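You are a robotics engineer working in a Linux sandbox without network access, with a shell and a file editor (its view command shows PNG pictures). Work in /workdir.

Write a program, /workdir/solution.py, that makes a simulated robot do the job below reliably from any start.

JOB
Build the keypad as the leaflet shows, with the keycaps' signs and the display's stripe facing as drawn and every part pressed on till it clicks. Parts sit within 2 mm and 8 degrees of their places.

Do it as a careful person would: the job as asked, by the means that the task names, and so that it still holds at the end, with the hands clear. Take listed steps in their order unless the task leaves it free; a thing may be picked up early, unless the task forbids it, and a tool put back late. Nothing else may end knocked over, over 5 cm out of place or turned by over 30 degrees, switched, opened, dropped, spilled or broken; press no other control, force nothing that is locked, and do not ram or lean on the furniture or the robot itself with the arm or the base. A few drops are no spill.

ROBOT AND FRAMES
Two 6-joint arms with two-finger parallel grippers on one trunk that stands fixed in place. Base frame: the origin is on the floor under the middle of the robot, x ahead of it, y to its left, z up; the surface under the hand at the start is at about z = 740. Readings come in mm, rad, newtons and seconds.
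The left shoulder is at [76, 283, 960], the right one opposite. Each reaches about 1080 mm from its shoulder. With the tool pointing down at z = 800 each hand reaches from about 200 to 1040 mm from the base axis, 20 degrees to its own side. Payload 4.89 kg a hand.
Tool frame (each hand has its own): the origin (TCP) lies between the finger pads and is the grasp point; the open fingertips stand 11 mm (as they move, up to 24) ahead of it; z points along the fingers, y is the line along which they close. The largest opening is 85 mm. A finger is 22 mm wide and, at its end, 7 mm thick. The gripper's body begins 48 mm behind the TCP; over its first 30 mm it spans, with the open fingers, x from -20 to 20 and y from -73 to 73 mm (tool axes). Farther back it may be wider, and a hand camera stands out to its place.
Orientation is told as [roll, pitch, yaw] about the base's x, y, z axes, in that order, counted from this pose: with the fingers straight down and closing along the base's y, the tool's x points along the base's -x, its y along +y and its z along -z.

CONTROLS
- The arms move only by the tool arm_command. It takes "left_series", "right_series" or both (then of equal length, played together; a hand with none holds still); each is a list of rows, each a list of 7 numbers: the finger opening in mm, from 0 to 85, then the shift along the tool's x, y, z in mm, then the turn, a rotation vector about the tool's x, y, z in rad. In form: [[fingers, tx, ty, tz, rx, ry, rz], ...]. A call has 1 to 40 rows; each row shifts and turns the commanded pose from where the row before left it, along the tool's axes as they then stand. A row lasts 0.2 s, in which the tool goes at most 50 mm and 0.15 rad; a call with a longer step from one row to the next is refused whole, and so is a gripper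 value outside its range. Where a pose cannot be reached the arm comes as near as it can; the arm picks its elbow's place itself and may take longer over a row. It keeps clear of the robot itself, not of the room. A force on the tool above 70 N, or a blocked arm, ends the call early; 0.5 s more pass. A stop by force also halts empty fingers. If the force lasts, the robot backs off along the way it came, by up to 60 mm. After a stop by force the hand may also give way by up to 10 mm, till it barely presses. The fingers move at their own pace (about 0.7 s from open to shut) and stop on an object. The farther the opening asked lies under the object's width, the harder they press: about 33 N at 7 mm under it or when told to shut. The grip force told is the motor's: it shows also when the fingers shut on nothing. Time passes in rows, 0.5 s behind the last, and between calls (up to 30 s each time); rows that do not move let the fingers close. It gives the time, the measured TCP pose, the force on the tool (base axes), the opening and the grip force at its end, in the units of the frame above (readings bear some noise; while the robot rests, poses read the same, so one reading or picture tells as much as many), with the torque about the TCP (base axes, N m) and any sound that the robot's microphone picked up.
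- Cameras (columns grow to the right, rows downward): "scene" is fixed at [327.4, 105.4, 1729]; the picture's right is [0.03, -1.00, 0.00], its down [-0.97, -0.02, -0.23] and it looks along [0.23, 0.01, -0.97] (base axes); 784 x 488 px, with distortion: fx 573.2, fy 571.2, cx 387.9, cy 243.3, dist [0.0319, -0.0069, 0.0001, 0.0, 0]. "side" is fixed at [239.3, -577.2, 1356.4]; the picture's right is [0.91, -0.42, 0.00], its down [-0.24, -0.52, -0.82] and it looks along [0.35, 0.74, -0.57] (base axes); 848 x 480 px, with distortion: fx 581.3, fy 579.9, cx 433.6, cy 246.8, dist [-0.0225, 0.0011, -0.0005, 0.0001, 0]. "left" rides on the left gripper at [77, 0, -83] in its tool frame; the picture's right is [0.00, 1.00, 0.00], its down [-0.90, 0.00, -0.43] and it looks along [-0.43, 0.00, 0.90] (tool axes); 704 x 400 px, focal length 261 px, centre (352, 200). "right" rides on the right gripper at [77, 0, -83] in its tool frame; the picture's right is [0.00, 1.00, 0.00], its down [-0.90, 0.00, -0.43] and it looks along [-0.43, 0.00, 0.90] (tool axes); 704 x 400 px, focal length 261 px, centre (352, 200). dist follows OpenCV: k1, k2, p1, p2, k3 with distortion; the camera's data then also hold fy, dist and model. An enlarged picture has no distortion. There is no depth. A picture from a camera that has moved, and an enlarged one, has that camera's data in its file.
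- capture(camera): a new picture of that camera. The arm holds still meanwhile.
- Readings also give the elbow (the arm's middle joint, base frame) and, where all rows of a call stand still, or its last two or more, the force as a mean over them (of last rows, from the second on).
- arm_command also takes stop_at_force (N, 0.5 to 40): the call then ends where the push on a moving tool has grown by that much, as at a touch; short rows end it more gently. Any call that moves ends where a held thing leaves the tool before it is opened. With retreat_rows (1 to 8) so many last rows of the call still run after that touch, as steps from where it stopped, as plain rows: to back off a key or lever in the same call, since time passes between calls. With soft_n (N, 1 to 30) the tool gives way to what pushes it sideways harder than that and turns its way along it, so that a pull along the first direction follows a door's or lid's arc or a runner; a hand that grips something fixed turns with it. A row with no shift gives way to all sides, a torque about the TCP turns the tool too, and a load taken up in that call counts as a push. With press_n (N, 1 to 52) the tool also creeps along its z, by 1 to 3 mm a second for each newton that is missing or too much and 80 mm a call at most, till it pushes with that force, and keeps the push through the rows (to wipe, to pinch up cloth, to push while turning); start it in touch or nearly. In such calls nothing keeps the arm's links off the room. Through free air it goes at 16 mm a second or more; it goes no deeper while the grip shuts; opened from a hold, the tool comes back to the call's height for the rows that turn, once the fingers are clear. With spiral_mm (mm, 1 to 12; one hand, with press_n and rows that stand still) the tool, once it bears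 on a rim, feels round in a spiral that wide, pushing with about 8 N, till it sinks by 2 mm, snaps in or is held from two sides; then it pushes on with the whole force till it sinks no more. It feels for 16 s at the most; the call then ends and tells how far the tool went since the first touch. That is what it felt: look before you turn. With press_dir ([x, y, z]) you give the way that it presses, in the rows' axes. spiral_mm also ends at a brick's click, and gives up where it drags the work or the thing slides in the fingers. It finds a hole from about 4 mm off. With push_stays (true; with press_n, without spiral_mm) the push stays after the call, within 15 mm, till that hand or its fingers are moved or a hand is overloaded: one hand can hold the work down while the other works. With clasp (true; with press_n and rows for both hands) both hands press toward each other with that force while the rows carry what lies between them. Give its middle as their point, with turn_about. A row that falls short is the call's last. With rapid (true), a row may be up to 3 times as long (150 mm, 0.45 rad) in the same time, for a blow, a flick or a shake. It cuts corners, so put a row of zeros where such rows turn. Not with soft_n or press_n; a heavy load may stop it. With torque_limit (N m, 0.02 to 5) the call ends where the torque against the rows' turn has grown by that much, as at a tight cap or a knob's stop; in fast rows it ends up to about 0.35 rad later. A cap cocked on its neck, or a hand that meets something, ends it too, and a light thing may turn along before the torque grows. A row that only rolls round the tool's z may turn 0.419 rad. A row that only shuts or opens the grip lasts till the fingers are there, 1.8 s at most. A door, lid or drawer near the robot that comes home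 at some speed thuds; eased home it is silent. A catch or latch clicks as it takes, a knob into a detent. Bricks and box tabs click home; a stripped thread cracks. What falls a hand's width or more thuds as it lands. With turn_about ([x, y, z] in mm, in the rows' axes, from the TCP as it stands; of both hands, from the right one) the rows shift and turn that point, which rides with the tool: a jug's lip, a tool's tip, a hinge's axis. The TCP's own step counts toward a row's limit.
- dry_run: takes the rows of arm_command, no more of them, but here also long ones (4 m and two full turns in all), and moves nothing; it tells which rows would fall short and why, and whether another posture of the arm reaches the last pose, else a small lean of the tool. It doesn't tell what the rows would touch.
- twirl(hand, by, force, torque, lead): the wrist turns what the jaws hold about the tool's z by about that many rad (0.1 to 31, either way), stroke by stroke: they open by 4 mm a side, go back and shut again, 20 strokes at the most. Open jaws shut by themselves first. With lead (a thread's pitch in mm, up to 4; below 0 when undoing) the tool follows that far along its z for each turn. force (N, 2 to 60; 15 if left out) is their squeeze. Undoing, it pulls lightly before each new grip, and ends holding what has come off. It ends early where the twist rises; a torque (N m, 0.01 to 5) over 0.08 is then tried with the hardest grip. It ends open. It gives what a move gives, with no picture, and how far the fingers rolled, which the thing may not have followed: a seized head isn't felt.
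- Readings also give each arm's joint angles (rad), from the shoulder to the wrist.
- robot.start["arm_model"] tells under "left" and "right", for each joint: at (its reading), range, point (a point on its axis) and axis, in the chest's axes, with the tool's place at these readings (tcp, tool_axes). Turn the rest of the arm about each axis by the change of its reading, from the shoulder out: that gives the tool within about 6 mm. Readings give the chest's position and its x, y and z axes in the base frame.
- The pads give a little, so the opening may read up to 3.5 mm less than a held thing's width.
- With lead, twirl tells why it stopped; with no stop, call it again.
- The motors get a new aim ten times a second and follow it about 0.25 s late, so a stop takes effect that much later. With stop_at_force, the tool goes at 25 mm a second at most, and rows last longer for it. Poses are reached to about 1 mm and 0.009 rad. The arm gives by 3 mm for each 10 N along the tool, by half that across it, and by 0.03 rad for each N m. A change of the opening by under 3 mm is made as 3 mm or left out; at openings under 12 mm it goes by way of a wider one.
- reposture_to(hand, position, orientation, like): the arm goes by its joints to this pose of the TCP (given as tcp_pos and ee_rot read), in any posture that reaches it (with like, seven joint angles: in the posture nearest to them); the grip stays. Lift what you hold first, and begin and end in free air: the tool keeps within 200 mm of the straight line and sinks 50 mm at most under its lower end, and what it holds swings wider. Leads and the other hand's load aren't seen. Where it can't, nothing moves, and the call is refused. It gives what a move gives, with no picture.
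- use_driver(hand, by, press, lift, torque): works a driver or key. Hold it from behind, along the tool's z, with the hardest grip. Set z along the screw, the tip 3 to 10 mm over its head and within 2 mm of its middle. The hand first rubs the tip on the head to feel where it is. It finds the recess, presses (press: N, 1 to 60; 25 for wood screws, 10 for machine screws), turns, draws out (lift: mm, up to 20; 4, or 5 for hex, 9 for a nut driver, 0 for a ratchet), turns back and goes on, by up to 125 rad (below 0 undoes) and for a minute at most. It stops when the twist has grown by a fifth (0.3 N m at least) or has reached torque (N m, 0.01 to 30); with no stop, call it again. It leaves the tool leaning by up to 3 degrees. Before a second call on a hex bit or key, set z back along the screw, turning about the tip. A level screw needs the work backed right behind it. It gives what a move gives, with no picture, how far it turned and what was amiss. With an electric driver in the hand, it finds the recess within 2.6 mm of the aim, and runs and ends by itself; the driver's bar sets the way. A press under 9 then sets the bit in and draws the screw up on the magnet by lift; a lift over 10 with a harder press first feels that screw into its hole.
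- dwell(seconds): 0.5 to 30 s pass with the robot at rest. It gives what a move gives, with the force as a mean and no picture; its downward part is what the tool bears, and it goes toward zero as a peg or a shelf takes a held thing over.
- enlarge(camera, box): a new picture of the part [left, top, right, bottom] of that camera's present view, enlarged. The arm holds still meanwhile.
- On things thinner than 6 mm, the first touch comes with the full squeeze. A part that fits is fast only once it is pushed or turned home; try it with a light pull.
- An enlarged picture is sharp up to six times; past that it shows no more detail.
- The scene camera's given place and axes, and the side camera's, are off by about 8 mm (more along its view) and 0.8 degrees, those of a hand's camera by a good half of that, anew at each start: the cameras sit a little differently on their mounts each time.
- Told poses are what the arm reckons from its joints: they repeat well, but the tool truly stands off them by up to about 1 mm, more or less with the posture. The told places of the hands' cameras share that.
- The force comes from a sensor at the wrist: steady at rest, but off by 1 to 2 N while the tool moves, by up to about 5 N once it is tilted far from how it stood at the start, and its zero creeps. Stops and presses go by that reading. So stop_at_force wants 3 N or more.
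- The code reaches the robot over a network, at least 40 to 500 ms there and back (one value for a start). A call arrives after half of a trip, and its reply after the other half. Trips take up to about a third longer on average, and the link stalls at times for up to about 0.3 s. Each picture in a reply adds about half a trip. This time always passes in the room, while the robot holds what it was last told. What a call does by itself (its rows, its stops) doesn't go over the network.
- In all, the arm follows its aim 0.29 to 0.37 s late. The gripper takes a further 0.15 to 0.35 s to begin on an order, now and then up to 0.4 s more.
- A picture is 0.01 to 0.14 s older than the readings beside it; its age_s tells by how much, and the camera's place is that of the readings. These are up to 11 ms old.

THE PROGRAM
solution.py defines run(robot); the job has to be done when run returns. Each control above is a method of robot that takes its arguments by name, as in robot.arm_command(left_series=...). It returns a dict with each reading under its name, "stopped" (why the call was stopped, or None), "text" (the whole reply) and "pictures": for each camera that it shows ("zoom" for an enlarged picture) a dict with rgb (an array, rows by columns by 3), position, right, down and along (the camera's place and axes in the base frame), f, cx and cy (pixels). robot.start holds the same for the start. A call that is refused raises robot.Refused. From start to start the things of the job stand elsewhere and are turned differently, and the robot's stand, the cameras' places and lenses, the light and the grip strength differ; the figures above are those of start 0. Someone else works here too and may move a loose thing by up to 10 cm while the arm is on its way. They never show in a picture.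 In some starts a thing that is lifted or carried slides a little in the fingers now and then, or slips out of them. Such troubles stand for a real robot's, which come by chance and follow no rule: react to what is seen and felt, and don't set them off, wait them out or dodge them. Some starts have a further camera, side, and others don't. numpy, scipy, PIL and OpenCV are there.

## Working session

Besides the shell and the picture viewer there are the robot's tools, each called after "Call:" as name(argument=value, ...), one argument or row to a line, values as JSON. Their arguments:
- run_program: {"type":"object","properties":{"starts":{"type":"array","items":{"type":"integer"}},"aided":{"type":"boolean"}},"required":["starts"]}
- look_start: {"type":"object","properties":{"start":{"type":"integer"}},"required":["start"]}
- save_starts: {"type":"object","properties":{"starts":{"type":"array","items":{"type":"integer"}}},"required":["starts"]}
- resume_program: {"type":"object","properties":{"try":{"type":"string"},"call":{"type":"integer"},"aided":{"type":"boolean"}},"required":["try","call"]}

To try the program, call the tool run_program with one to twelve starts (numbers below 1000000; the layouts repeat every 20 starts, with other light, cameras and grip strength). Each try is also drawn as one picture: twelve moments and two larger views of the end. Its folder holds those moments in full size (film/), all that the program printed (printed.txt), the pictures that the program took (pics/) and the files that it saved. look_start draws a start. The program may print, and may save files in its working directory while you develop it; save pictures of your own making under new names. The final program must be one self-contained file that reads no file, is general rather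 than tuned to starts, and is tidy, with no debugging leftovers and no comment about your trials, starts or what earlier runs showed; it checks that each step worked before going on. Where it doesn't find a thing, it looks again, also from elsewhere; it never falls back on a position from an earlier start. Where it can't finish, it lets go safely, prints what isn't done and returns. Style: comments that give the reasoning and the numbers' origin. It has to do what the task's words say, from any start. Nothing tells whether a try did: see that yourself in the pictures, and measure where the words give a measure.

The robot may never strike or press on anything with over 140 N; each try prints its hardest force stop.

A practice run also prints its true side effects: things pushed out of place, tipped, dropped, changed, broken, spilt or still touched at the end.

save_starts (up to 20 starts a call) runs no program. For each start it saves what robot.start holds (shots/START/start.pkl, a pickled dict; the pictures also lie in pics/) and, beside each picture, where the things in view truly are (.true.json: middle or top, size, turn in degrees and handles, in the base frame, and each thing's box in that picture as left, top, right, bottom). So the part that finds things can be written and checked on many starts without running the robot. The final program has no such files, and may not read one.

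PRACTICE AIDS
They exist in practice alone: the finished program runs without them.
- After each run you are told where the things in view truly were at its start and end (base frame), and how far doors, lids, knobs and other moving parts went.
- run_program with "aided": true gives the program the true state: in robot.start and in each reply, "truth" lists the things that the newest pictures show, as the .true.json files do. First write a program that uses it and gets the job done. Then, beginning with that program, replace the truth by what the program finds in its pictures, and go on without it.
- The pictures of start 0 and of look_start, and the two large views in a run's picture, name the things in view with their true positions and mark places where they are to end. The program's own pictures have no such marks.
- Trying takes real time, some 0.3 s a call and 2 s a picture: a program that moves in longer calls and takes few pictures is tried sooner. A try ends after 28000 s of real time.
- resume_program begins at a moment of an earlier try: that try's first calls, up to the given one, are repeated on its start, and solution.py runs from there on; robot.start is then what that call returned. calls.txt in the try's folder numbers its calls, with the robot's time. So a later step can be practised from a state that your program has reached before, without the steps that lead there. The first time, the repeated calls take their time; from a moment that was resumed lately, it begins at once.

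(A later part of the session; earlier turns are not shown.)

```bash
cd /workdir && cat src/a_geometry.py && cat src/b_vision.py
```

```text
"""Build the keypad of the leaflet: eight switches, the display, eight keycaps, two knobs.

The hand cameras do all the seeing, each calibrated on the case first. Parts are told apart by
colour from high up, and measured close up by laying a model's outline on the picture's edges.
Over its place a part is measured again in the fingers, as is the case; then it is set in and
pressed until it clicks. A part that slips out is searched for, picked up however it lies, and
stood on the table to be taken anew.

Units are mm, rad and N. A pose is a 4 x 4 matrix. A part's origin is the middle of its
underside. The case's is the middle of its plate, with x toward the leaflet's right and y toward
the display.
"""
import itertools
import math
from dataclasses import dataclass

import cv2
import numpy as np
from numpy.linalg import inv as inverse
from numpy.linalg import norm
from scipy.ndimage import gaussian_filter1d, map_coordinates
from scipy.optimize import least_squares
from scipy.spatial import ConvexHull
from scipy.spatial.transform import Rotation

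QUARTER = math.pi / 2
TABLE_Z = 740.0  # as told; each hand then feels the true height of the case's plate


# ---------------------------------------------------------------- poses

def pose(at=(0, 0, 0), yaw=0.0, pitch=0.0, roll=0.0):
    result = np.eye(4)
    result[:3, :3] = Rotation.from_euler("xyz", (roll, pitch, yaw)).as_matrix()
    result[:3, 3] = at
    return result


def shifted(frame, x=0.0, y=0.0, z=0.0):
    """The pose moved along the base's axes."""
    return pose((x, y, z)) @ frame


def nudged(frame, change):
    """The pose moved along and turned about its own axes: change is (shift, rotation vector)."""
    step = np.eye(4)
    step[:3, :3] = cv2.Rodrigues(np.asarray(change[3:], float))[0]
    step[:3, 3] = change[:3]
    return frame @ step


def apply(frame, points):
    return np.asarray(points, float) @ frame[:3, :3].T + frame[:3, 3]


def yaw_of(frame):
    return math.atan2(frame[1, 0], frame[0, 0])


def turn_of(frame):
    return Rotation.from_matrix(frame[:3, :3]).as_rotvec()


def wrap(angle, period=2 * math.pi):
    return (angle + period / 2) % period - period / 2


def full_circle(step):
    return np.arange(round(2 * math.pi / step)) * step


def apart(a, b):
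    """Distance as seen from above."""
    return math.hypot(a[0] - b[0], a[1] - b[1])


# ---------------------------------------------------------------- the things of the job
# Sizes are from calibrated close-ups of the parts, good to about 0.2 mm.

def level(corners, z):
    return np.c_[np.asarray(corners, float), np.full(len(corners), z)]


def rectangle(width, depth, z=0, middle=(0, 0)):
    return level(np.array([[-1, -1], [1, -1], [1, 1], [-1, 1]]) * (width / 2, depth / 2) + middle, z)


def circle(diameter, z=0, corners=24):
    angles = full_circle(2 * math.pi / corners)
    return level(np.c_[np.cos(angles), np.sin(angles)] * diameter / 2, z)


def drum(diameter, height, corners=24):
    return np.vstack([circle(diameter, z, corners) for z in (0, height)])


def block(*storeys):
    """A convex solid from (width, depth, z) storeys, its upright edges rounded off by 0.3 mm."""
    return np.vstack([rectangle(w - dw, d - dd, z) for w, d, z in storeys for dw, dd in ((0.6, 0), (0, 0.6))])


def facing(polygon):
    """1 if a level polygon runs anticlockwise as seen from above, else -1."""
    return np.sign(cv2.contourArea(polygon[:, :2].astype("f4"), True))


@dataclass
class Shape:
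    solids: list  # convex solids, topmost first: their outlines show
    marks: list  # level polygons, anticlockwise as seen from where they show
    paints: tuple = ()  # of the solids, then of the marks
    piece: float = 2.0  # edges are measured in pieces this long
    slack: float = 0.25  # a piece fits if it lies this near an edge in the picture


@dataclass(eq=False)
class Kind:
    name: str
    shape: Shape
    colours: dict  # mm^2 of each colour that the part shows from high up
    period: float  # it looks the same after this turn (0: after any turn)
    grip_turn: float  # the fingers can take it again after this turn
    width: float  # between the faces that are gripped
    opening: float  # of the fingers on the way down: 5 mm to spare on each side
    tip_z: float  # height of the fingertips on the part
    radius: float
    height: float
    zoom: float = 5.0  # of a close-up that holds it whole

    def body(self, frame):
        return apply(frame, np.vstack(self.shape.solids))

    def middle(self, frame):
        return apply(frame, (0, 0, self.height / 2))


def keycap(colour, sign, ink, period, colours):
    # With the tips 5.5 mm up the cap, the fingers' thick backs (from 6.5 mm above the tips)
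    # pass over the neighbouring caps, while the upright skirt is still held.
    solid = block((17.9, 17.9, 0), (17.9, 17.9, 6.9), (15.7, 15.7, 9.9))
    socket = rectangle(6.4, 6.4, 0.8)[::-1]
    shape = Shape([solid], [level(np.array(sign)[:, :2], 10.4), socket], (colour, ink, colour))
    return Kind(colour + " keycap", shape, colours, period, grip_turn=QUARTER, width=17.5, opening=28,
                tip_z=5.5, radius=12.7, height=10.4)


ARROW = [(4.2, 0), (-3.1, 4.2), (-3.1, -4.2)]  # points along the cap's x
CROSS = [(x * c - y * s, x * s + y * c) for c, s in ((1, 0), (0, 1), (-1, 0), (0, -1))
         for x, y in ((4.5, -1.3), (4.5, 1.3), (1.3, 1.3))]
RED = keycap("red", circle(7.5, 0, 14), "white", QUARTER, dict(red=250, white=25))
YELLOW = keycap("yellow", ARROW, "black", 4 * QUARTER, dict(gold=380, sign=30))
WHITE = keycap("white", CROSS, "black", QUARTER, dict(white=300, sign=30))
PURPLE = keycap("purple", rectangle(9.1, 2.7), "white", 2 * QUARTER, dict(purple=260, white=40))
BLUE = keycap("blue", ARROW, "white", 4 * QUARTER, dict(blue=260, white=110))
ORANGE = keycap("orange", ARROW, "black", 4 * QUARTER, dict(orange=340, sign=30))
GREEN = keycap("green", ARROW, "white", 4 * QUARTER, dict(green=280, white=20))
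BLACK = keycap("black", rectangle(6.8, 6.8), "white", QUARTER, dict(dark=230, white=60))

# The fingers hold a switch's housing with their tips 4.5 to 6.8 mm up: lower they meet the
# flange, higher they ride up the taper.
SWITCH = Kind("switch",
              Shape([block((5.95, 5.95, 11.1), (5.95, 5.95, 13.9), (4.7, 4.7, 15)),
                     block((14.5, 14.5, 6.1), (14.5, 14.5, 8.9), (11.6, 11.6, 11.1)),
                     block((15.5, 15.5, 5), (15.5, 15.5, 6.1)),
                     block((11.5, 11.5, 0), (13.5, 13.5, 1.5), (13.5, 13.5, 5))],
                    [], ("red", "white", "black", "black")),
              dict(white=135, red=22, dark=5), period=QUARTER, grip_turn=QUARTER, width=14.8, opening=25,
              tip_z=5.6, radius=11.0, height=15.0)
DISPLAY = Kind("display",
               Shape([block((43.9, 21.8, 5), (43.9, 21.8, 12.9)),
                      block((38, 16, 0), (40, 18, 1.4), (40, 18, 5))],
                     [rectangle(40.4, 4.9, 13.8, (0, 7.5))], ("black", "black", "orange"), piece=3.0),
               dict(dark=600, orange=280), period=4 * QUARTER, grip_turn=2 * QUARTER, width=21.9, opening=32,
               tip_z=7.0, radius=24.6, height=13.8, zoom=3.5)
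KNOB = Kind("knob", Shape([drum(21.4, 16)], [circle(6.4, 0, 10)[::-1]], ("brass", "brass"), piece=3.0),
            dict(gold=420), period=0.0, grip_turn=QUARTER / 3, width=21.2, opening=32,
            tip_z=7.0, radius=10.8, height=16.0)
KINDS = (SWITCH, DISPLAY, KNOB, RED, YELLOW, WHITE, PURPLE, BLUE, ORANGE, GREEN, BLACK)

CASE_SIZE = (136.2, 112.1)
CASE_HEIGHT = 19.6
KEYS = [(x, y) for y in (-8, -36) for x in (-40.5, -13.5, 13.5, 40.5)]  # back row first
SLOT = (0, 31)
SHAFTS = [(-46, 31), (46, 31)]
HOLES = [rectangle(40.4, 18.4, 0, SLOT)] + [rectangle(14.2, 14.2, 0, key) for key in KEYS]
# The arm's 1 mm of error in height changes so large a thing's size in the picture by 0.5 mm a side.
CASE = Shape([], [rectangle(*CASE_SIZE)] + HOLES, piece=5.0, slack=0.5)


# ---------------------------------------------------------------- measuring in a picture

class View:
    """A picture of a hand camera, with the pose of the hand that took it."""

    def __init__(self, picture, hand):
        self.rgb = picture["rgb"]
        self.lab = cv2.cvtColor(self.rgb.astype("f4") / 255, cv2.COLOR_RGB2Lab)
        self.size = np.array(self.rgb.shape[1::-1])
        self.f = picture["f"]
        self.centre = np.array([picture["cx"], picture["cy"]]) - 0.5  # to pixel middles
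        self.hand, self.hand_pose = hand, hand.pose.copy()
        self.hidden = np.zeros(self.rgb.shape[:2], "u1")
        for finger in hand.fingers():
            self.hide(apply(self.hand_pose, finger))

    @property
    def camera(self):
        return self.hand_pose @ self.hand.mount

    def project(self, points):
        camera = self.camera
        local = (points - camera[:3, 3]) @ camera[:3, :3]
        return local[..., :2] / np.maximum(local[..., 2:], 1) * self.f + self.centre

    def on_level(self, pixels, z):
        """Where the rays through these pixels meet the height z."""
        camera = self.camera
        flat = (np.asarray(pixels, float) - self.centre) / self.f
        rays = flat @ camera[:3, :2].T + camera[:3, 2]
        return camera[:3, 3] + rays * (z - camera[2, 3]) / rays[..., 2:]

    def scale(self, point=None):
        """Pixels per mm at this point, or on the table in the picture's middle."""
        camera = self.camera
        point = self.on_level(self.size / 2, TABLE_Z) if point is None else point
        return self.f / max((point - camera[:3, 3]) @ camera[:3, 2], 1)

    def silhouette(self, solid):
        return cv2.convexHull(np.clip(self.project(solid), -9000, 9000).astype("i4"))

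    def hide(self, solid):
        """Take no edge from what this convex solid covers, nor from just beside it."""
        hull = self.silhouette(solid)
        cv2.fillConvexPoly(self.hidden, hull, 1)
        cv2.polylines(self.hidden, [hull], True, 1, 7)

    def contains(self, pixels):
        return ((pixels > 6) & (pixels < self.size - 7)).all(-1)

    def shows(self, pixels):
        x, y = np.clip(pixels, 0, self.size - 1).astype(int).T
        return self.contains(pixels) & (self.hidden[y, x] == 0)


class Overhead(View):
    """A view redrawn as from straight above, 2 mm a pixel: true for all at the middle's height."""

    camera = None

    def __init__(self, view, middle, radius):
        self.camera, self.f = pose(middle + (0, 0, 1000), roll=math.pi), 500
        self.size = np.array([round(radius)] * 2)
        self.centre = self.size / 2
        pixels = view.project(self.on_level(np.indices(self.size)[::-1].transpose(1, 2, 0), middle[2]))
        smooth = cv2.GaussianBlur(view.lab, (0, 0), 0.7 * view.scale(middle))
        self.lab = cv2.remap(smooth, pixels.astype("f4"), None, cv2.INTER_LINEAR,
                             borderMode=cv2.BORDER_REPLICATE)
        self.hidden = (~view.shows(pixels.reshape(-1, 2))).reshape(self.size).astype("u1")


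def outline(view, shape, frame, covered_too=False):
    """The two ends (in the shape's frame) of each short piece of edge that the view shows."""
    starts, ends, hulls = [], [], []
    eye = apply(inverse(frame), view.camera[:3, 3])
    for index, corners in enumerate(shape.solids[::1 if eye[2] > 0 else -1] + shape.marks):
        solid = index < len(shape.solids)
        if solid:
            pixels = view.project(apply(frame, corners)).astype("f4")
            order = cv2.convexHull(pixels, returnPoints=False)[:, 0]
            corners = corners[order]
        elif facing(corners) * (eye - corners[0])[2] < 0.2 * norm(eye):  # seen edge on, or from behind
            continue
        sides = np.roll(corners, -1, 0) - corners
        lengths = norm(sides, axis=1)
        counts = np.where(lengths < 0.9, 0, np.maximum(1, np.rint(lengths / shape.piece))).astype(int)
        side = np.repeat(np.arange(len(corners)), counts)
        step = sides[side] / counts[side, None]
        middle = corners[side] + step * (np.concatenate([np.arange(n) for n in counts]) + 0.5)[:, None]
        spots = view.project(apply(frame, middle))
        seen = view.contains(spots) if covered_too else view.shows(spots)
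        if solid:
            for nearer in hulls:
                seen &= [cv2.pointPolygonTest(nearer, spot, True) < -2 for spot in spots.tolist()]
            hulls.append(pixels[order])
        starts.append((middle - 0.4 * step)[seen])
        ends.append((middle + 0.4 * step)[seen])
    return np.vstack(starts), np.vstack(ends)


def search(view, shape, frames, radius):
    """Of these poses, each shifted level by up to radius, the one that lies best on edges."""
    scale = view.scale(frames[0][:3, 3])
    stride = max(1, round(radius * scale / 45))  # keeps the shifts to about 90 x 90
    steps = math.ceil(radius * scale / stride)
    smooth = cv2.GaussianBlur(view.lab, (0, 0), max(1.2, stride, 0.25 * scale))
    dx, dy = (cv2.Sobel(smooth, cv2.CV_32F, *order) for order in ((1, 0), (0, 1)))
    pad = steps * stride
    strength = []
    for angle in np.arange(8) * math.pi / 8:
        # The root keeps a few strong edges from outvoting many weak ones.
        across = np.sqrt(norm(dx * math.cos(angle) + dy * math.sin(angle), axis=2))
        strength.append(np.pad(across * (view.hidden == 0), pad))
    best, best_score = frames[0], 0
    for frame in frames:
        a, b = (view.project(apply(frame, end)) for end in outline(view, shape, frame, True))
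        ways = np.rint((np.arctan2(*(b - a).T[::-1]) + QUARTER) / (math.pi / 8)).astype(int) % 8
        score = np.zeros((2 * steps + 1,) * 2, "f4")
        for way, (x, y) in zip(ways, np.rint((a + b) / 2).astype(int)):
            score += strength[way][y:y + 2 * pad + 1:stride, x:x + 2 * pad + 1:stride]
        score /= len(a) + 5
        if score.max() > best_score:
            row, column = np.unravel_index(score.argmax(), score.shape)
            pixel = view.project(frame[:3, 3]) + np.array([column, row]) * stride - pad
            best, best_score = frame.copy(), score.max()
            best[:3, 3] = view.on_level(pixel, frame[2, 3])
    return best


class Edges:
    """For each piece of a shape's outline, the colour edge within reach (pixels) of it in one view."""

    def __init__(self, view, shape, frame, reach):
        starts, ends = outline(view, shape, frame)
        self.view, self.expected = view, len(starts)
        self.points, self.pixels, self.normals = np.zeros((0, 3)), np.zeros((0, 2)), np.zeros((0, 2))
        if not self.expected:
            return
        a, b = view.project(apply(frame, starts)), view.project(apply(frame, ends))
        normals = (b - a)[:, ::-1] * (1, -1) / norm(b - a, axis=1, keepdims=True)
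        offsets = np.arange(-reach - 3, reach + 3.01, 0.5)
        along = a[:, None] + (b - a)[:, None] * np.linspace(0, 1, 5)[:, None]
        samples = along[:, :, None] + normals[:, None, None] * offsets[:, None]
        profiles = cv2.remap(view.lab, samples.reshape(-1, len(offsets), 2).astype("f4"), None,
                             cv2.INTER_LINEAR, borderMode=cv2.BORDER_REPLICATE)
        profiles = profiles.reshape(len(a), 5, -1, 3).mean(1)
        slope = 2 * norm(gaussian_filter1d(profiles, 2, axis=1, order=1), axis=2)
        peaks = (slope >= np.roll(slope, 1, 1)) & (slope >= np.roll(slope, -1, 1)) & (abs(offsets) <= reach)
        nearness = np.exp(-0.5 * (offsets / (0.8 * reach)) ** 2)
        rows, peak = np.arange(len(a)), np.maximum((slope * peaks * nearness).argmax(1), 1)
        before, top, after = (slope[rows, peak + k] for k in (-1, 0, 1))  # a parabola gives the fraction
        offset = offsets[peak] + 0.25 * (before - after) / np.minimum(before - 2 * top + after, -1e-6)
        found = peaks[rows, peak] & (top > 1.2)  # Lab units per pixel; grain and wood stay under it
        self.points = ((starts + ends) / 2)[found]
        self.pixels = ((a + b) / 2 + normals * offset[:, None])[found]
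        self.normals = normals[found]

    def misses(self, frame):
        """How far (pixels) the outline at this pose lies from the edges."""
        return ((self.view.project(apply(frame, self.points)) - self.pixels) * self.normals).sum(1)


def fit(views, shape, frame, doubt, reach=1.2):
    """Refine a pose on the edges within reach (mm); also give the share of outline that fits.

    doubt says how far the pose may be off along and about its own axes; 0 holds that fixed.
    """
    doubt = np.asarray(doubt, float)
    free = doubt > 0
    start, change = frame, np.zeros(6)

    def errors(values):
        change[free] = values
        trial = nudged(start, change)
        return np.concatenate([each.misses(trial) for each in edges] + [values / doubt[free]])

    for narrowing in (1, 0.6, 0.35, 0.25):
        edges = [Edges(view, shape, frame, max(2.0, narrowing * reach * view.scale(frame[:3, 3])))
                 for view in views]
        change[free] = least_squares(errors, change[free], loss="cauchy", f_scale=1.5 * narrowing + 0.3,
                                     x_scale=doubt[free], max_nfev=20).x
        frame = nudged(start, change)
    good = sum((abs(each.misses(frame)) < max(1.0, shape.slack * each.view.scale(frame[:3, 3]))).sum()
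               for each in edges)
    return frame, good / max(sum(each.expected for each in edges), 12)


# ---------------------------------------------------------------- telling parts by colour

WOOD = np.array([0.16, 0.32, 5.0], "f4")  # the table's tint in plain light


def tints(view):
    """log(red / green), log(green / blue) and log brightness, less those of the wood around.

    That takes out the camera's cast and the light's fall-off.
    """
    log = np.log(cv2.GaussianBlur(view.rgb.astype("f4"), (0, 0), 0.8) + 4)
    tint = np.dstack([log[..., 0] - log[..., 1], log[..., 1] - log[..., 2], log.mean(2)])
    woody = (abs(tint - WOOD) < (0.14, 0.16, 1.2)).all(2)
    usual = np.median(tint[woody], 0) if woody.sum() > 500 else WOOD
    wood = (norm((tint - usual)[..., :2], axis=2) < 0.1) & (tint[..., 2] > usual[2] - 0.7)

    def spread(image):
        small = cv2.resize(image.astype("f4"), None, fx=1 / 8, fy=1 / 8, interpolation=cv2.INTER_AREA)
        return cv2.GaussianBlur(small, (0, 0), 4)

    local = (spread(tint * wood[..., None]) + 0.002 * usual) / (spread(wood)[..., None] + 0.002)
    return tint - cv2.resize(local, tuple(view.size))


def colour_masks(tint):
    """Limits halfway between the parts' tints. Gold covers yellow and brass, also in glare."""
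    a, b, light = tint.transpose(2, 0, 1)
    glare = (light > 0.15) & (a < -0.08) & (b > -0.08)
    return dict(red=(a > 0.4) & (b < 0.15 * a),
                orange=(a > 0.27) & (b > 0.2 * a) & (a > 0.4 * b),
                gold=((b > 0.22) & (a > -0.3) & (a < 0.4 * b)) | glare,
                green=(a < -0.4) & (b > 0),
                blue=(b < -0.55) & (a < -0.22),
                purple=(b < -0.55) & (a > 0.03),
                white=(abs(a + 0.14) < 0.16) & (b < -0.13) & (b > -0.5) & (light > -0.4),
                dark=(light < -0.75) & (abs(a + 0.1) < 0.3) & (abs(b + 0.2) < 0.35))


@dataclass(eq=False)
class Sighting:
    kind: Kind
    at: np.ndarray


def patches(view):
    """Each patch that isn't wood, as its rim in pixels; with the picture's tints and colours."""
    tint = tints(view)
    masks = colour_masks(tint)
    foreign = np.any(list(masks.values()), 0) | (tint[..., 1] < -0.15)
    foreign = cv2.morphologyEx(foreign.astype("u1"), cv2.MORPH_CLOSE, np.ones((3, 3)))
    rims = cv2.findContours(foreign * (view.hidden == 0), cv2.RETR_EXTERNAL, cv2.CHAIN_APPROX_NONE)[0]
    return [rim[:, 0] for rim in rims if len(rim) >= 12], tint, masks


def sightings(view):
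    """The loose parts that lie whole in the view, named by how much of each colour they show."""
    def flat(pixels):
        return view.on_level(pixels, TABLE_Z + 7)[:, :2].astype("f4")  # halfway up a part

    rims, tint, masks = patches(view)
    result = []
    for rim in rims:
        middle, sides, _ = cv2.minAreaRect(flat(rim))
        if max(sides) > 65 or min(sides) < 9 or not view.shows(rim).all():
            continue
        inside = cv2.fillConvexPoly(np.zeros_like(view.hidden), cv2.convexHull(rim), 1) > 0
        area = cv2.contourArea(cv2.convexHull(flat(rim)))
        shown = {name: mask[inside].mean() * area for name, mask in masks.items()}
        # A dark sign is too small to keep its tint, but it dims the middle of a bright top.
        x, y = view.project(circle(4, 0, 8) + (*middle, TABLE_Z + 9)).astype(int).T
        dimming = np.percentile(tint[..., 2][inside], 75) - tint[y, x, 2].min()
        shown["sign"] = 30 * (dimming > 0.6 and shown["dark"] < 0.2 * area)
        kind = min(KINDS, key=lambda k: sum((math.sqrt(shown[name]) - math.sqrt(k.colours.get(name, 0))) ** 2
                                            for name in shown))
        alone = cv2.contourArea(cv2.convexHull(flat(view.project(kind.body(pose((*middle, TABLE_Z)))))))
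        if area < 1.4 * alone:  # blur adds up to a fifth, a part that touches it a half or more
            result.append(Sighting(kind, np.array(middle)))
    return result
```

```bash
cd /workdir && cat src/dbg.py src/x_inject.py src/x_strip.py dev/ev2.py dev/fin.py dev/lib.py; ls; ls dev
```

```text
import pickle,builtins
_LOG=open('log.txt','w',buffering=1) if __name__!='solution' else None
def print(*a,**k):
    builtins.print(*a,**k,file=_LOG)
    if str(a[0]).startswith(DBG['say']): builtins.print(DBG['n'],DBG['tag'],*a)
np.set_printoptions(suppress=True,linewidth=200,precision=2)
DBG=dict(views=[],n=0,tag='',cases=[],truth=None,grasp={},say=('Not ','The keypad'))
def P6(T): return '(%.1f %.1f %.1f | %.1f %.1f %.1f)'%(*T[:3,3],*np.degrees(Rotation.from_matrix(T[:3,:3]).as_euler('xyz')))
def dbg_call(h,rows,options,r):
    DBG['n']+=1; DBG['truth']=r.get('truth')
    snd='HEARD '+str(r['heard']) if r.get('heard') else ''
    print('   #%d'%DBG['n'],h.side[0],len(rows),P6(h.pose),'gap',h.gap,'F',h.force,options or '',(r['stopped'] or '')[:95],snd)
def dbg_view(h,pic):
    DBG['n']+=1; print('   #%d view %d'%(DBG['n'],len(DBG['views'])))
    DBG['views'].append(dict(n=DBG['n'],pic={k:v for k,v in pic.items() if k!='rgb'},side=h.side,pose=h.pose.copy(),gap=h.gap,mount=h.mount.copy(),tag=DBG['tag']))
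def dbg_save(job=None):
    pickle.dump(dict(views=DBG['views'],cases=DBG['cases'],mounts={h.side:h.mount for h in job.hands} if job else None),open('log.pkl','wb'))
def dbg_state(job,hand,kind,near,nviews,**more):
    DBG['cases'].append(dict(case=job.case.copy(),done=len(job.done),loose=[(s.kind.name,s.at.copy()) for s in job.loose],leaflet=job.leaflet,kind=kind.name,near=np.array(near),plate_z=hand.plate_z,views=list(range(len(DBG['views'])-nviews,len(DBG['views']))),truth=DBG['truth'],**more))

_bring, _run, _RNG, _SEEN = Job.bring, run, [None], set()
def bring(job, hand, step, held):
    rng = _RNG[0]
    if step.label not in _SEEN and rng.random() < (0.3 if step.kind is SWITCH else 0.8):
        _SEEN.add(step.label)
        job.rise(hand)
        goal = job.case @ job.best_seat(hand, step, held)[1] @ inverse(held)
        way = goal[:2, 3] - hand.at[:2]
        d = way / np.linalg.norm(way)
        spot = goal[:2, 3] - d * min(rng.uniform(0, 90), np.linalg.norm(way))
        yaw = yaw_of(goal) + rng.uniform(-.4, .4)
        hand.move(pose((*(spot - 45 * d), TRAVEL_Z), yaw), step=25)
        hand.holding = False
        hand.move(pose((*(spot + 5 * d), TRAVEL_Z), yaw), step=rng.uniform(5, 14), opening=hand.gap + 8)
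        print("EVENT lost inject")
        raise Astray(hand.at)
    _SEEN.add(step.label)
    return _bring(job, hand, step, held)
Job.bring = bring
def run(robot):
    _RNG[0] = np.random.default_rng(int(robot.start["pictures"]["scene"]["rgb"].sum()) % 100000)
    _run(robot)
    print("The keypad: end")

_bring, _SEEN = Job.bring, set()
def bring(job, hand, step, held):
    if step.label not in _SEEN and step.kind in (WHITE, BLACK):
        _SEEN.add(step.label)
        job.rise(hand)
        seat = min((pose((8 if step.kind is BLACK else -15, 10.6, 0), t) for t in full_circle(QUARTER)),
                   key=lambda s: job.awkwardness(hand, job.case @ s @ inverse(held)))
        above = job.over_seat(seat, held, 13)
        hand.move(shifted(above, z=TRAVEL_Z - above[2, 3]), step=25)
        hand.settle(above, step=5)
        hand.grip(hand.gap + 5)
        print("EVENT lost inject")
        raise Astray(hand.at)
    return _bring(job, hand, step, held)
Job.bring = bring
import sys,re,glob
for run in sorted(sum((glob.glob(f'/workdir/runs/{a}*') for a in sys.argv[1:]),[])):
    tag='';n='';lost=0;sn=0;out=[]
    for l in open(f'{run}/log.txt'):
        l=l.rstrip()
        if l.startswith('====='): tag=l[6:]
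        m=re.match(r'\s+#(\d+)',l)
        if m: n=m.group(1)
        show=l.startswith(('Not ',)) or re.search(r'HEARD.*pop',l)
        if l.startswith('EVENT'):
            w=l.split()[1]
            if w=='lost': lost+=1
            elif w=='examined': show=float(l.split()[-1])<0.42
            elif w=='snatch': sn+=1; show='failed' in l or float(l.split(')')[1].split()[0])>9
            elif w=='top': show='pressed' in l and int(l.split()[-1])<0
            elif w not in('inject','put'): show=True
        if show: out.append(' '.join((n,tag[:9],'|',re.sub(r'\s+',' ',l.replace('EVENT ','')).replace('[ ','[')[:140])))
    print('##',run.split('/')[-1],'calls',n,'lost',lost,'snatches',sn); print('\n'.join(out))
import sys,glob,re
from PIL import Image,ImageDraw
runs=sorted(glob.glob(f'/workdir/runs/{sys.argv[1]}*'),key=lambda r:int(r.split('start')[-1]))
ims=[]
for r in runs:
    f=sorted(glob.glob(r+'/pics/*_zoom.png'),key=lambda f:int(f.split('/')[-1].split('_')[0]))[-1]
    im=Image.open(f).crop((132,0,592,400)).resize((368,320)); ImageDraw.Draw(im).text((4,4),r.split('/')[-1],fill=(255,0,0)); ims.append(im)
o=Image.new('RGB',(368*4,320*((len(ims)+3)//4)))
for k,i in enumerate(ims): o.paste(i,((k%4)*368,(k//4)*320))
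o.save('/workdir/view/g.png')
import sys,glob,pickle,os
sys.path.insert(0,'/workdir')
os.chdir('/workdir')
from solution import *
import builtins; print=builtins.print
class FH:
    def __init__(s,e): s.pose=e['pose']; s.gap=e['gap']; s.mount=e['mount']; s.side=e['side']; s.plate_z=759.5; s.calibrated=True
    fingers=Hand.fingers
_c={}
def load(run):
    if run not in _c:
        L=pickle.load(open(f'runs/{run}/log.pkl','rb'))
        fs=sorted(glob.glob(f'runs/{run}/pics/*_zoom.png'),key=lambda f:int(f.split('/')[-1].split('_')[0]))
        _c[run]=L,fs
    return _c[run]
def view(run,i,final=True):
    L,fs=load(run); e=dict(L['views'][i])
    if final and L['mounts']: e['mount']=L['mounts'][e['side']]
    return View(dict(e['pic'],rgb=cv2.imread(fs[i])[...,::-1].copy()),FH(e))
def draw(v,shape,frame,k=2,gain=1.0,crop=None,img=None,col=(0,255,0)):
    im=cv2.resize(np.clip(v.rgb[...,::-1]*gain,0,255).astype('u1'),None,fx=k,fy=k,interpolation=cv2.INTER_CUBIC) if img is None else img
    if shape is not None:
        a,b=outline(v,shape,frame)
        for p,q in zip(v.project(apply(frame,a)),v.project(apply(frame,b))):
            cv2.line(im,tuple(((p+.5)*k*16-8).astype(int)),tuple(((q+.5)*k*16-8).astype(int)),col,1,cv2.LINE_AA,4)
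    if crop:
        c=(v.project(apply(frame,(0,0,7)))*k).astype(int); im=cv2.getRectSubPix(im,crop,tuple(map(float,c)))
    return im
def save(ims,cols=2,name='g'):
    ims=list(ims)
    while len(ims)%cols: ims.append(ims[0]*0)
    cv2.imwrite(f'/workdir/view/{name}.png',np.vstack([np.hstack(ims[i:i+cols]) for i in range(0,len(ims),cols)]))
def T(x,y,z,yaw=0): return pose((x,y,z),math.radians(yaw))
dev
final_028.py
mk.sh
pics
runs
shots
solution.py
src
src_v1
src_v2
src_v3
src_v4
src_v5
start0
view
base.py
cal0.pkl
coarse.py
ev.py
ev2.py
fin.py
grid.py
lib.py
mkresume.py
mont.py
pics.py
sec.py
seq.py
t1.py
t10.py
t11.py
t12.py
t13.py
t14.py
t15.py
t16.py
t17.py
t18.py
t19.py
t2.py
t20.py
t21.py
t22.py
t23.py
t24.py
t25.py
t26.py
t3.py
t4.py
t5.py
t6.py
t7.py
t8.py
t9.py
truth.py
vis0.py
```

```bash
cd /workdir && cat src/b2_stray.py; sed -n 288,306p src/d_job.py
```

```text
# ---------------------------------------------------------------- finding a part that lies anyhow

# Each paint's tint (as from tints) and its spread, taken from close-ups. White differs from the
# plate by little, so the greys are shifted by what the plate shows in the same picture.
PAINTS = dict(wood=((0, 0, -0.1), (0.04, 0.06, 0.35)),
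              plate=((-0.17, -0.30, -0.14), (0.025, 0.03, 0.28)),
              wall=((-0.06, -0.13, -0.3), (0.05, 0.07, 0.25)),
              hole=((-0.35, -0.1, -1.1), (0.22, 0.17, 0.6)),
              steel=((-0.15, -0.27, -0.2), (0.04, 0.05, 0.5)),
              white=((-0.11, -0.21, 0), (0.04, 0.05, 0.5)),
              black=((-0.13, -0.23, -1.3), (0.1, 0.14, 0.4)),
              red=((0.95, -0.15, -0.7), (0.25, 0.15, 0.5)),
              orange=((0.49, 0.65, -0.5), (0.1, 0.25, 0.5)),
              yellow=((0.07, 1.0, -0.3), (0.1, 0.3, 0.5)),
              brass=((0.1, 0.8, -0.3), (0.17, 0.35, 0.6)),
              green=((-0.85, 0.38, -0.7), (0.2, 0.15, 0.5)),
              blue=((-0.6, -0.85, -0.6), (0.15, 0.15, 0.5)),
              purple=((0.25, -0.92, -0.8), (0.12, 0.17, 0.5)))
GREYS = ("plate", "wall", "steel", "white", "black")


def depth_outside(solid, points):
    """How far the points lie outside a convex solid (a little less by its corners)."""
    planes = np.unique(ConvexHull(solid).equations.round(4), axis=0)
    return (points @ planes[:, :3].T + planes[:, 3]).max(-1)


class Skin:
    """Points strewn evenly over a part's surface, with their normals and paints."""

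    def __init__(self, kind, count=500):
        shape, hulls = kind.shape, [ConvexHull(solid) for solid in kind.shape.solids]
        self.area = sum(hull.area for hull in hulls) / count  # mm^2 a point
        points, normals, paints = [], [], []
        for hull, paint in zip(hulls, shape.paints):
            a, b, c = hull.points[hull.simplices].transpose(1, 0, 2)
            areas = norm(np.cross(b - a, c - a), axis=1).cumsum() / 2
            ticks = np.arange(0.5, areas[-1] / self.area)
            face = np.searchsorted(areas, ticks * self.area)
            far, across = np.outer((0.7549, 0.5698), ticks)[..., None] % 1  # the R2 sequence
            strewn = a[face] + np.sqrt(far) * ((b - a)[face] + across * (c - b)[face])
            bare = np.ones(len(ticks), bool)
            for other in hulls:
                bare &= other is hull or depth_outside(other.points, strewn) > 0.05
            points.append(strewn[bare])
            normals.append(hull.equations[face[bare], :3])
            paints += [paint] * bare.sum()
        self.points, self.normals = np.vstack(points), np.vstack(normals)
        for mark, paint in zip(shape.marks, shape.paints[len(hulls):]):
            for n in np.flatnonzero(self.normals[:, 2] * facing(mark) > 0.99):
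                if cv2.pointPolygonTest(mark[:, :2].astype("f4"), self.points[n, :2].tolist(), False) > 0:
                    paints[n] = paint
        self.palette, self.paints = np.unique(paints, return_inverse=True)


class Surroundings:
    """What is known to stand on the table: convex solids, each with the paints that it may show."""

    def __init__(self, things, table):
        self.things, self.table = sorted(things, key=lambda thing: thing[1][:, 2].max()), table

    def room_round(self, middle):
        """A function that tells how far points within 160 mm are from the nearest thing (6 at most)."""
        size = np.array([320, 320, 64])  # of a grid of 1 mm
        corner = np.r_[middle[:2] - 160, self.table - 10]
        field = np.tile(np.minimum(np.arange(size[2], dtype="f4") - 10, 6), (*size[:2], 1))
        for _, solid in self.things:
            low, high = np.clip((solid.min(0) - 6, solid.max(0) + 7) - corner, 0, size).astype(int)
            box = tuple(map(slice, low, high))
            if np.ptp(solid[:, 2]) > 0.1 and (high > low).all():
                grid = np.mgrid[box].transpose(1, 2, 3, 0) + corner
                field[box] = np.minimum(field[box], depth_outside(solid, grid))
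        return lambda at: map_coordinates(field, np.moveaxis(at - corner, -1, 0), order=1, mode="nearest")

    def evidence(self, view, palette):
        """For each paint and pixel: 1 if it shows that paint rather than what ought to be there,
        -1 for the reverse, 0 if there's no telling. Also the height of what ought to be there."""
        things = [(("wood",), level([(0, 0)], self.table))] + self.things
        index = np.zeros(view.hidden.shape, "u1")
        for n, (_, solid) in enumerate(self.things, 1):
            cv2.fillConvexPoly(index, view.silhouette(solid), n)
        tint = tints(view)
        ought = {paint: np.array([paint in paints for paints, _ in things])[index] for paint in PAINTS}
        plate = ought["plate"] & (view.hidden == 0)
        cast = (np.median(tint[plate], 0) - PAINTS["plate"][0]) * (1, 1, 0) if plate.sum() > 2000 else 0

        def density(paint):
            usual, spread = PAINTS[paint]
            off = (((tint - usual - cast * (paint in GREYS)) / spread) ** 2).sum(2)
            return (1 + off / 6) ** -4.5 / np.prod(spread)  # Student's t: shade and glare give long tails

        # Outlines are known to about a millimetre, so either side's paint will do near them.
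        brush = np.ones((2 * round(0.5 * view.scale()) + 3,) * 2)
        known = np.max([density(paint) * cv2.dilate(where.astype("u1"), brush)
                        for paint, where in ought.items() if where.any()], 0)
        gains = np.array([(seen - known) / (seen + known + 3) for seen in map(density, palette)])
        heights = np.array([solid[:, 2].max() for _, solid in things])
        return (gains * (view.hidden == 0)).astype("f4"), heights[index]


def suspects(kind, views, around, grid):
    """(strength, point) where on a grid the views show the part's paints and nothing explains them."""
    points = grid.reshape(-1, 3)
    total, count = np.zeros((2, len(points)))
    for view in views:
        gains, heights = around.evidence(view, set(kind.shape.paints))
        blurred = cv2.GaussianBlur(gains.max(0), (0, 0), 4 * view.scale())
        pixels = view.project(points)
        x, y = np.clip(pixels, 0, view.size - 1).astype(int).T
        shown = view.shows(pixels) & (heights[y, x] < points[:, 2] + 9)
        total, count = total + blurred[y, x] * shown, count + shown
    strength = (total / np.maximum(count, 1)).reshape(grid.shape[:2])  # glare moves from view to view
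    peaks = (strength > 0.1) & (strength == cv2.dilate(strength, np.ones((9, 9))))
    return zip(strength[peaks], grid[peaks])


def likeness(skin, sights, frames):
    """For each pose, how many mm^2 in the pictures speak for the part lying there, less those against."""
    turned = frames[:, :3, :3].transpose(0, 2, 1).astype("f4")
    points = skin.points.astype("f4") @ turned + frames[:, None, :3, 3].astype("f4")
    total = np.zeros(len(frames))
    for view, gains, heights in sights:
        toward = (turned @ (view.camera[:3, 3] - frames[:, :3, 3])[..., None])[..., 0]
        shown = toward / norm(toward, axis=1, keepdims=True) @ skin.normals.T
        which, point = np.nonzero(shown > 0.1)
        at = points[which, point]
        x, y = np.clip(view.project(at) + 0.5, 0, view.size - 1).astype(int).T
        gain = gains[skin.paints[point], y, x]
        gain[(gain < 0) & (at[:, 2] < heights[y, x])] *= 0.2  # there the part may be hidden
        total += np.bincount(which, gain * shown[which, point], len(frames))
    return total * skin.area / len(sights)


def bore_shows(views, frame):
    """Above 0 if a knob's underside, where it is in sight, has the dark bore that its top lacks."""
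    total = 0
    for view in views:
        eye = apply(inverse(frame), view.camera[:3, 3])
        rings = [view.project(apply(frame, circle(diameter))).astype(int) for diameter in (3, 13)]
        if -eye[2] > 0.2 * norm(eye) and view.shows(rings[1]).all():
            middle, rim = (np.median(view.lab[ring[:, 1], ring[:, 0], 0]) + 1 for ring in rings)
            total += math.log(rim / middle) - 0.2
    return total


def find_pose(kind, views, around, near, dice):
    """The pose of a part that lies near a point, any way up, and its fit by colour and by outline.

    Thousands of random poses are scored by colour. The best are jostled, ever more gently,
    and the last few are laid on the edges. Then all is done again from where that ended.
    """
    skin, room = Skin(kind), around.room_round(near)
    sights = [(view, *around.evidence(view, skin.palette)) for view in views]
    middle = pose((0, 0, kind.height / 2))

    def score(frames):
        sunk = -room(skin.points[::6] @ frames[:, :3, :3].transpose(0, 2, 1) + frames[:, None, :3, 3])
        mm2 = likeness(skin, sights, frames) - 6 * skin.area * np.clip((sunk - 1) / 8, 0, 0.5).sum(1)
        return mm2 / (skin.area * len(skin.points) / 4)  # a quarter of a surface shows at a time

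    def jostled(frames, shift, turn):
        steps = np.tile(np.eye(4), (len(frames), 1, 1))
        steps[:, :3, :3] = Rotation.from_rotvec(dice.normal(0, turn, (len(frames), 3))).as_matrix()
        steps[:, :3, 3] = dice.normal(0, shift, (len(frames), 3))
        return frames @ middle @ steps @ inverse(middle)

    results = []
    for spread in (9, 3, 3):
        frames = jostled(np.tile(pose(near) @ inverse(middle), (4000, 1, 1)), spread, 3)
        scores = score(frames)
        for kept, shift in zip((300, 150, 100, 60, 40, 30, 20, 12), (3, 2, 1.5, 1.2, 1, 0.8, 0.6, 0.4)):
            frames = frames[np.argsort(-scores)[:kept]]
            tries = jostled(np.repeat(frames, 1800 // kept, 0), shift, shift / 7).reshape(kept, -1, 4, 4)
            tries[:, 0] = frames
            scores = score(tries.reshape(-1, 4, 4)).reshape(kept, -1)
            frames, scores = tries[np.arange(kept), scores.argmax(1)], scores.max(1)
        for frame in frames:
            frame, share = fit(views, kind.shape, frame, (1.5, 1.5, 1.5, 0.15, 0.15, 0.15), 1.6)
            results.append((frame, score(frame[None])[0], share))
        frame, colour, share = max(results, key=lambda result: result[1] + result[2])
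        near = kind.middle(frame)
        print("   pose", P6(frame @ middle), round(colour, 2), round(share, 2))  #DBG
        if colour < -0.1 or (share > 0.6 and spread < 9):  # plainly not there, or plainly found
            break
    flipped = frame @ pose((0, 0, kind.height), roll=math.pi)
    if kind is KNOB and bore_shows(views, flipped) > bore_shows(views, frame):
        frame = flipped
    return frame, colour, share


# ---------------------------------------------------------------- gripping a part that lies anyhow

LEAN_BACK, LEAN_OVER = math.radians(-35), math.radians(65)  # farther, camera or wrist meet the table


def righting(held):
    """The lean at which to set a held part down, and a cost for what is then left to do.

    A part that ends within 35 degrees of upright falls on its foot. One that can't be brought
    so far is stood on its side (92 degrees, as a keycap rests), to be taken a second time.
    """
    if abs(held[1, 2]) > 0.7:  # held by top and underside: no lean turns it up
        return 0.0, 8.0
    tilt = wrap(math.atan2(-held[0, 2], held[2, 2]) - 0.6) + 0.6  # toward the camera
    options = []
    for rest, cost, slack in ((0, 0, math.radians(35)), (math.radians(92), 4, 0.1)):
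        lean = np.clip(tilt - rest, LEAN_BACK / 2, LEAN_OVER)
        left = abs(tilt - rest - lean)
        options.append((lean, cost + 3 * left + 4 * (left > slack)))
    return min(options, key=lambda option: option[1])


def hand_cloud(width, opening):
    """Points on the hand's underside and flanks, with all that the fingers sweep as they close."""
    points = []
    for z in np.r_[0:24:2, 24:45:3]:
        outer = opening / 2 + np.interp(z, (3, 6, 12, 30, 36), (7, 11, 14, 15, 20))
        points += [(x, y, z) for x in np.linspace(-11, 11, 9) for y in np.linspace(width / 2, outer, 5)
                   if z == 0 or abs(x) == 11 or y == outer]
    points += [(x, y, z) for x, z, half in ((-20, 70, 65), (20, 70, 65), (-100, 88, 30), (54, 112, 20))
               for y in np.linspace(0, half, 6)]  # the gripper's body, the camera, the wrist
    return np.vstack([points, np.array(points) * (1, -1, 1)])


def closing_poses(kind, frame):
    """Poses at a part's middle whose fingers close on opposite faces, along a line not too steep."""
    if kind is KNOB:  # round: close level, or nearly so
        frame = frame @ pose(yaw=math.atan2(frame[2, 1], frame[2, 0]))
    lines = [(math.cos(a), math.sin(a), 0) for a in full_circle(min(kind.grip_turn, QUARTER))]
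    return [pose(kind.middle(frame), math.atan2(-x, y), roll=math.asin(z))
            for x, y, z in np.array(lines + [(0, 0, 1), (0, 0, -1)]) @ frame[:3, :3].T if abs(z) < 0.75]


def free_grasps(kind, frame, room):
    """Grasps of a part however it lies, each as (cost, pose, opening, width, room for the hand).

    For each closing line and lean, the fingers take the place with most room and hold. The
    costs count a further round of taking and setting down as 4.
    """
    skin = Skin(kind, 1500)
    places = np.array([(x, 0, z) for x in np.arange(-16, 16.1, 1.5) for z in np.arange(-10, 18, 1.0)])
    leans = (LEAN_BACK, -0.45, -0.25, 0, 0.25, 0.5)
    for closing, lean in itertools.product(closing_poses(kind, frame), leans):
        base = closing @ pose(pitch=lean)
        points = apply(inverse(base) @ frame, skin.points)
        width = np.ptp(points[:, 1])
        hold = 1  # the share of the lesser face that the pads cover
        for side in (-1, 1):
            face = points[side * points[:, 1] > (side * points[:, 1]).max() - 1.1]
            covered = (abs(face[:, 0] - places[:, :1]) < 10) & (face[:, 2] > places[:, 2:] + 1)
            hold = np.minimum(hold, covered.mean(1))
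        enough = hold > (0.55 if kind is KNOB else 0.15)  # a round thing held off its middle squirts out
        if not enough.any():
            continue
        spots, hold = places[enough], hold[enough]
        set_down, to_do = righting(inverse(base) @ frame)
        # Set down, the part should reach the table before the finger's corner does.
        upward = pose(pitch=set_down)[2, :3]
        fall = (points @ upward).min() - (spots @ upward - 11 * abs(upward[0])) + 1
        for spare, cramped in ((10, 0), (4.5, 1)):
            gap = room(apply(base, spots[:, None] + hand_cloud(width, width + spare))).min(1)
            costs = (to_do + cramped + 0.5 * abs(lean) + 2 * abs(closing[2, 1]) + 0.5 * np.maximum(fall, 0)
                     + 8 * np.maximum(0.6 - hold, 0) + 0.03 * abs(spots[:, 0])
                     + np.maximum(2.5 - gap, 0) + 8 * np.maximum(1 - gap, 0))
            n = costs.argmin()
            DBG["grasp"][round(costs[n], 4)] = np.array([np.degrees(lean), np.degrees(set_down), to_do, *spots[n][::2], hold[n], gap[n], fall[n], spare])  #DBG
            yield costs[n], base @ pose(spots[n]), width + spare, width, gap[n]


def free_pushes(kind, frame, room):
    """Ways to push a part 25 mm with the flank of the shut fingers, each as (cost, start, end)."""
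    body, middle, fingers = apply(frame, Skin(kind).points), kind.middle(frame), hand_cloud(0, 0)
    for yaw, depth, aside, sense in itertools.product(full_circle(QUARTER / 6), (2, 4), (-5, 0, 5), (-1, 1)):
        way, tips = sense * pose(yaw=yaw)[:3, 0], body[:, 2].max() - depth
        behind = ((body[body[:, 2] > tips] - middle) @ way).min() - 14  # half a finger, and 3 mm
        start = pose((*(middle + behind * way)[:2], tips), yaw) @ pose((0, aside, 0))
        gap = min(room(apply(start, fingers) + along * way).min() for along in (0, 14, 28))
        ahead = room(body + np.array([4, 8, 16, 25])[:, None, None] * way)  # the part's room on its way
        cost = 8 * max(1 - gap, 0) + 20 * np.maximum(-ahead, 0).mean() - ahead.mean() + 0.1 * abs(aside)
        yield cost, start, shifted(start, *(28 * way))
        doubt = (3, 3, 0, 0, 0, 0.1 if kind.period else 0)
        hand.move(pose((*near, TABLE_Z + 68)), opening=kind.opening)
        wide = hand.look((*near, table), 2.2)
        self.note(wide)
        sighting = min((each for each in self.loose if each.kind is kind and apart(each.at, near) < 25),
                       key=lambda each: apart(each.at, near), default=None)
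        print("wide", [(s.kind.name, s.at) for s in sightings(wide)])  #DBG
        if sighting is None:
            return None
        turned = [pose((*sighting.at, table), yaw) for yaw in np.arange(0, kind.period or 0.1, 0.1)]
        frame, share = fit([wide], kind.shape, search(wide, kind.shape, turned, 6), doubt)
        grasp = self.choose_grasp(hand, step, sighting, frame)
        print("first", P6(frame), round(share, 2), "clear", round(self.finger_clearance(sighting, grasp), 1))  #DBG
        if share < 0.6 or self.finger_clearance(sighting, grasp) < 0:
            return None
        hand.move(shifted(grasp, z=TRAVEL_Z - grasp[2, 3]))
        hand.move(shifted(grasp, z=table + 32 - grasp[2, 3]))
        better, share = fit([hand.look(kind.middle(frame), kind.zoom)], kind.shape, frame, doubt, 1.6)
        print("second", P6(better), round(share, 2))  #DBG
```

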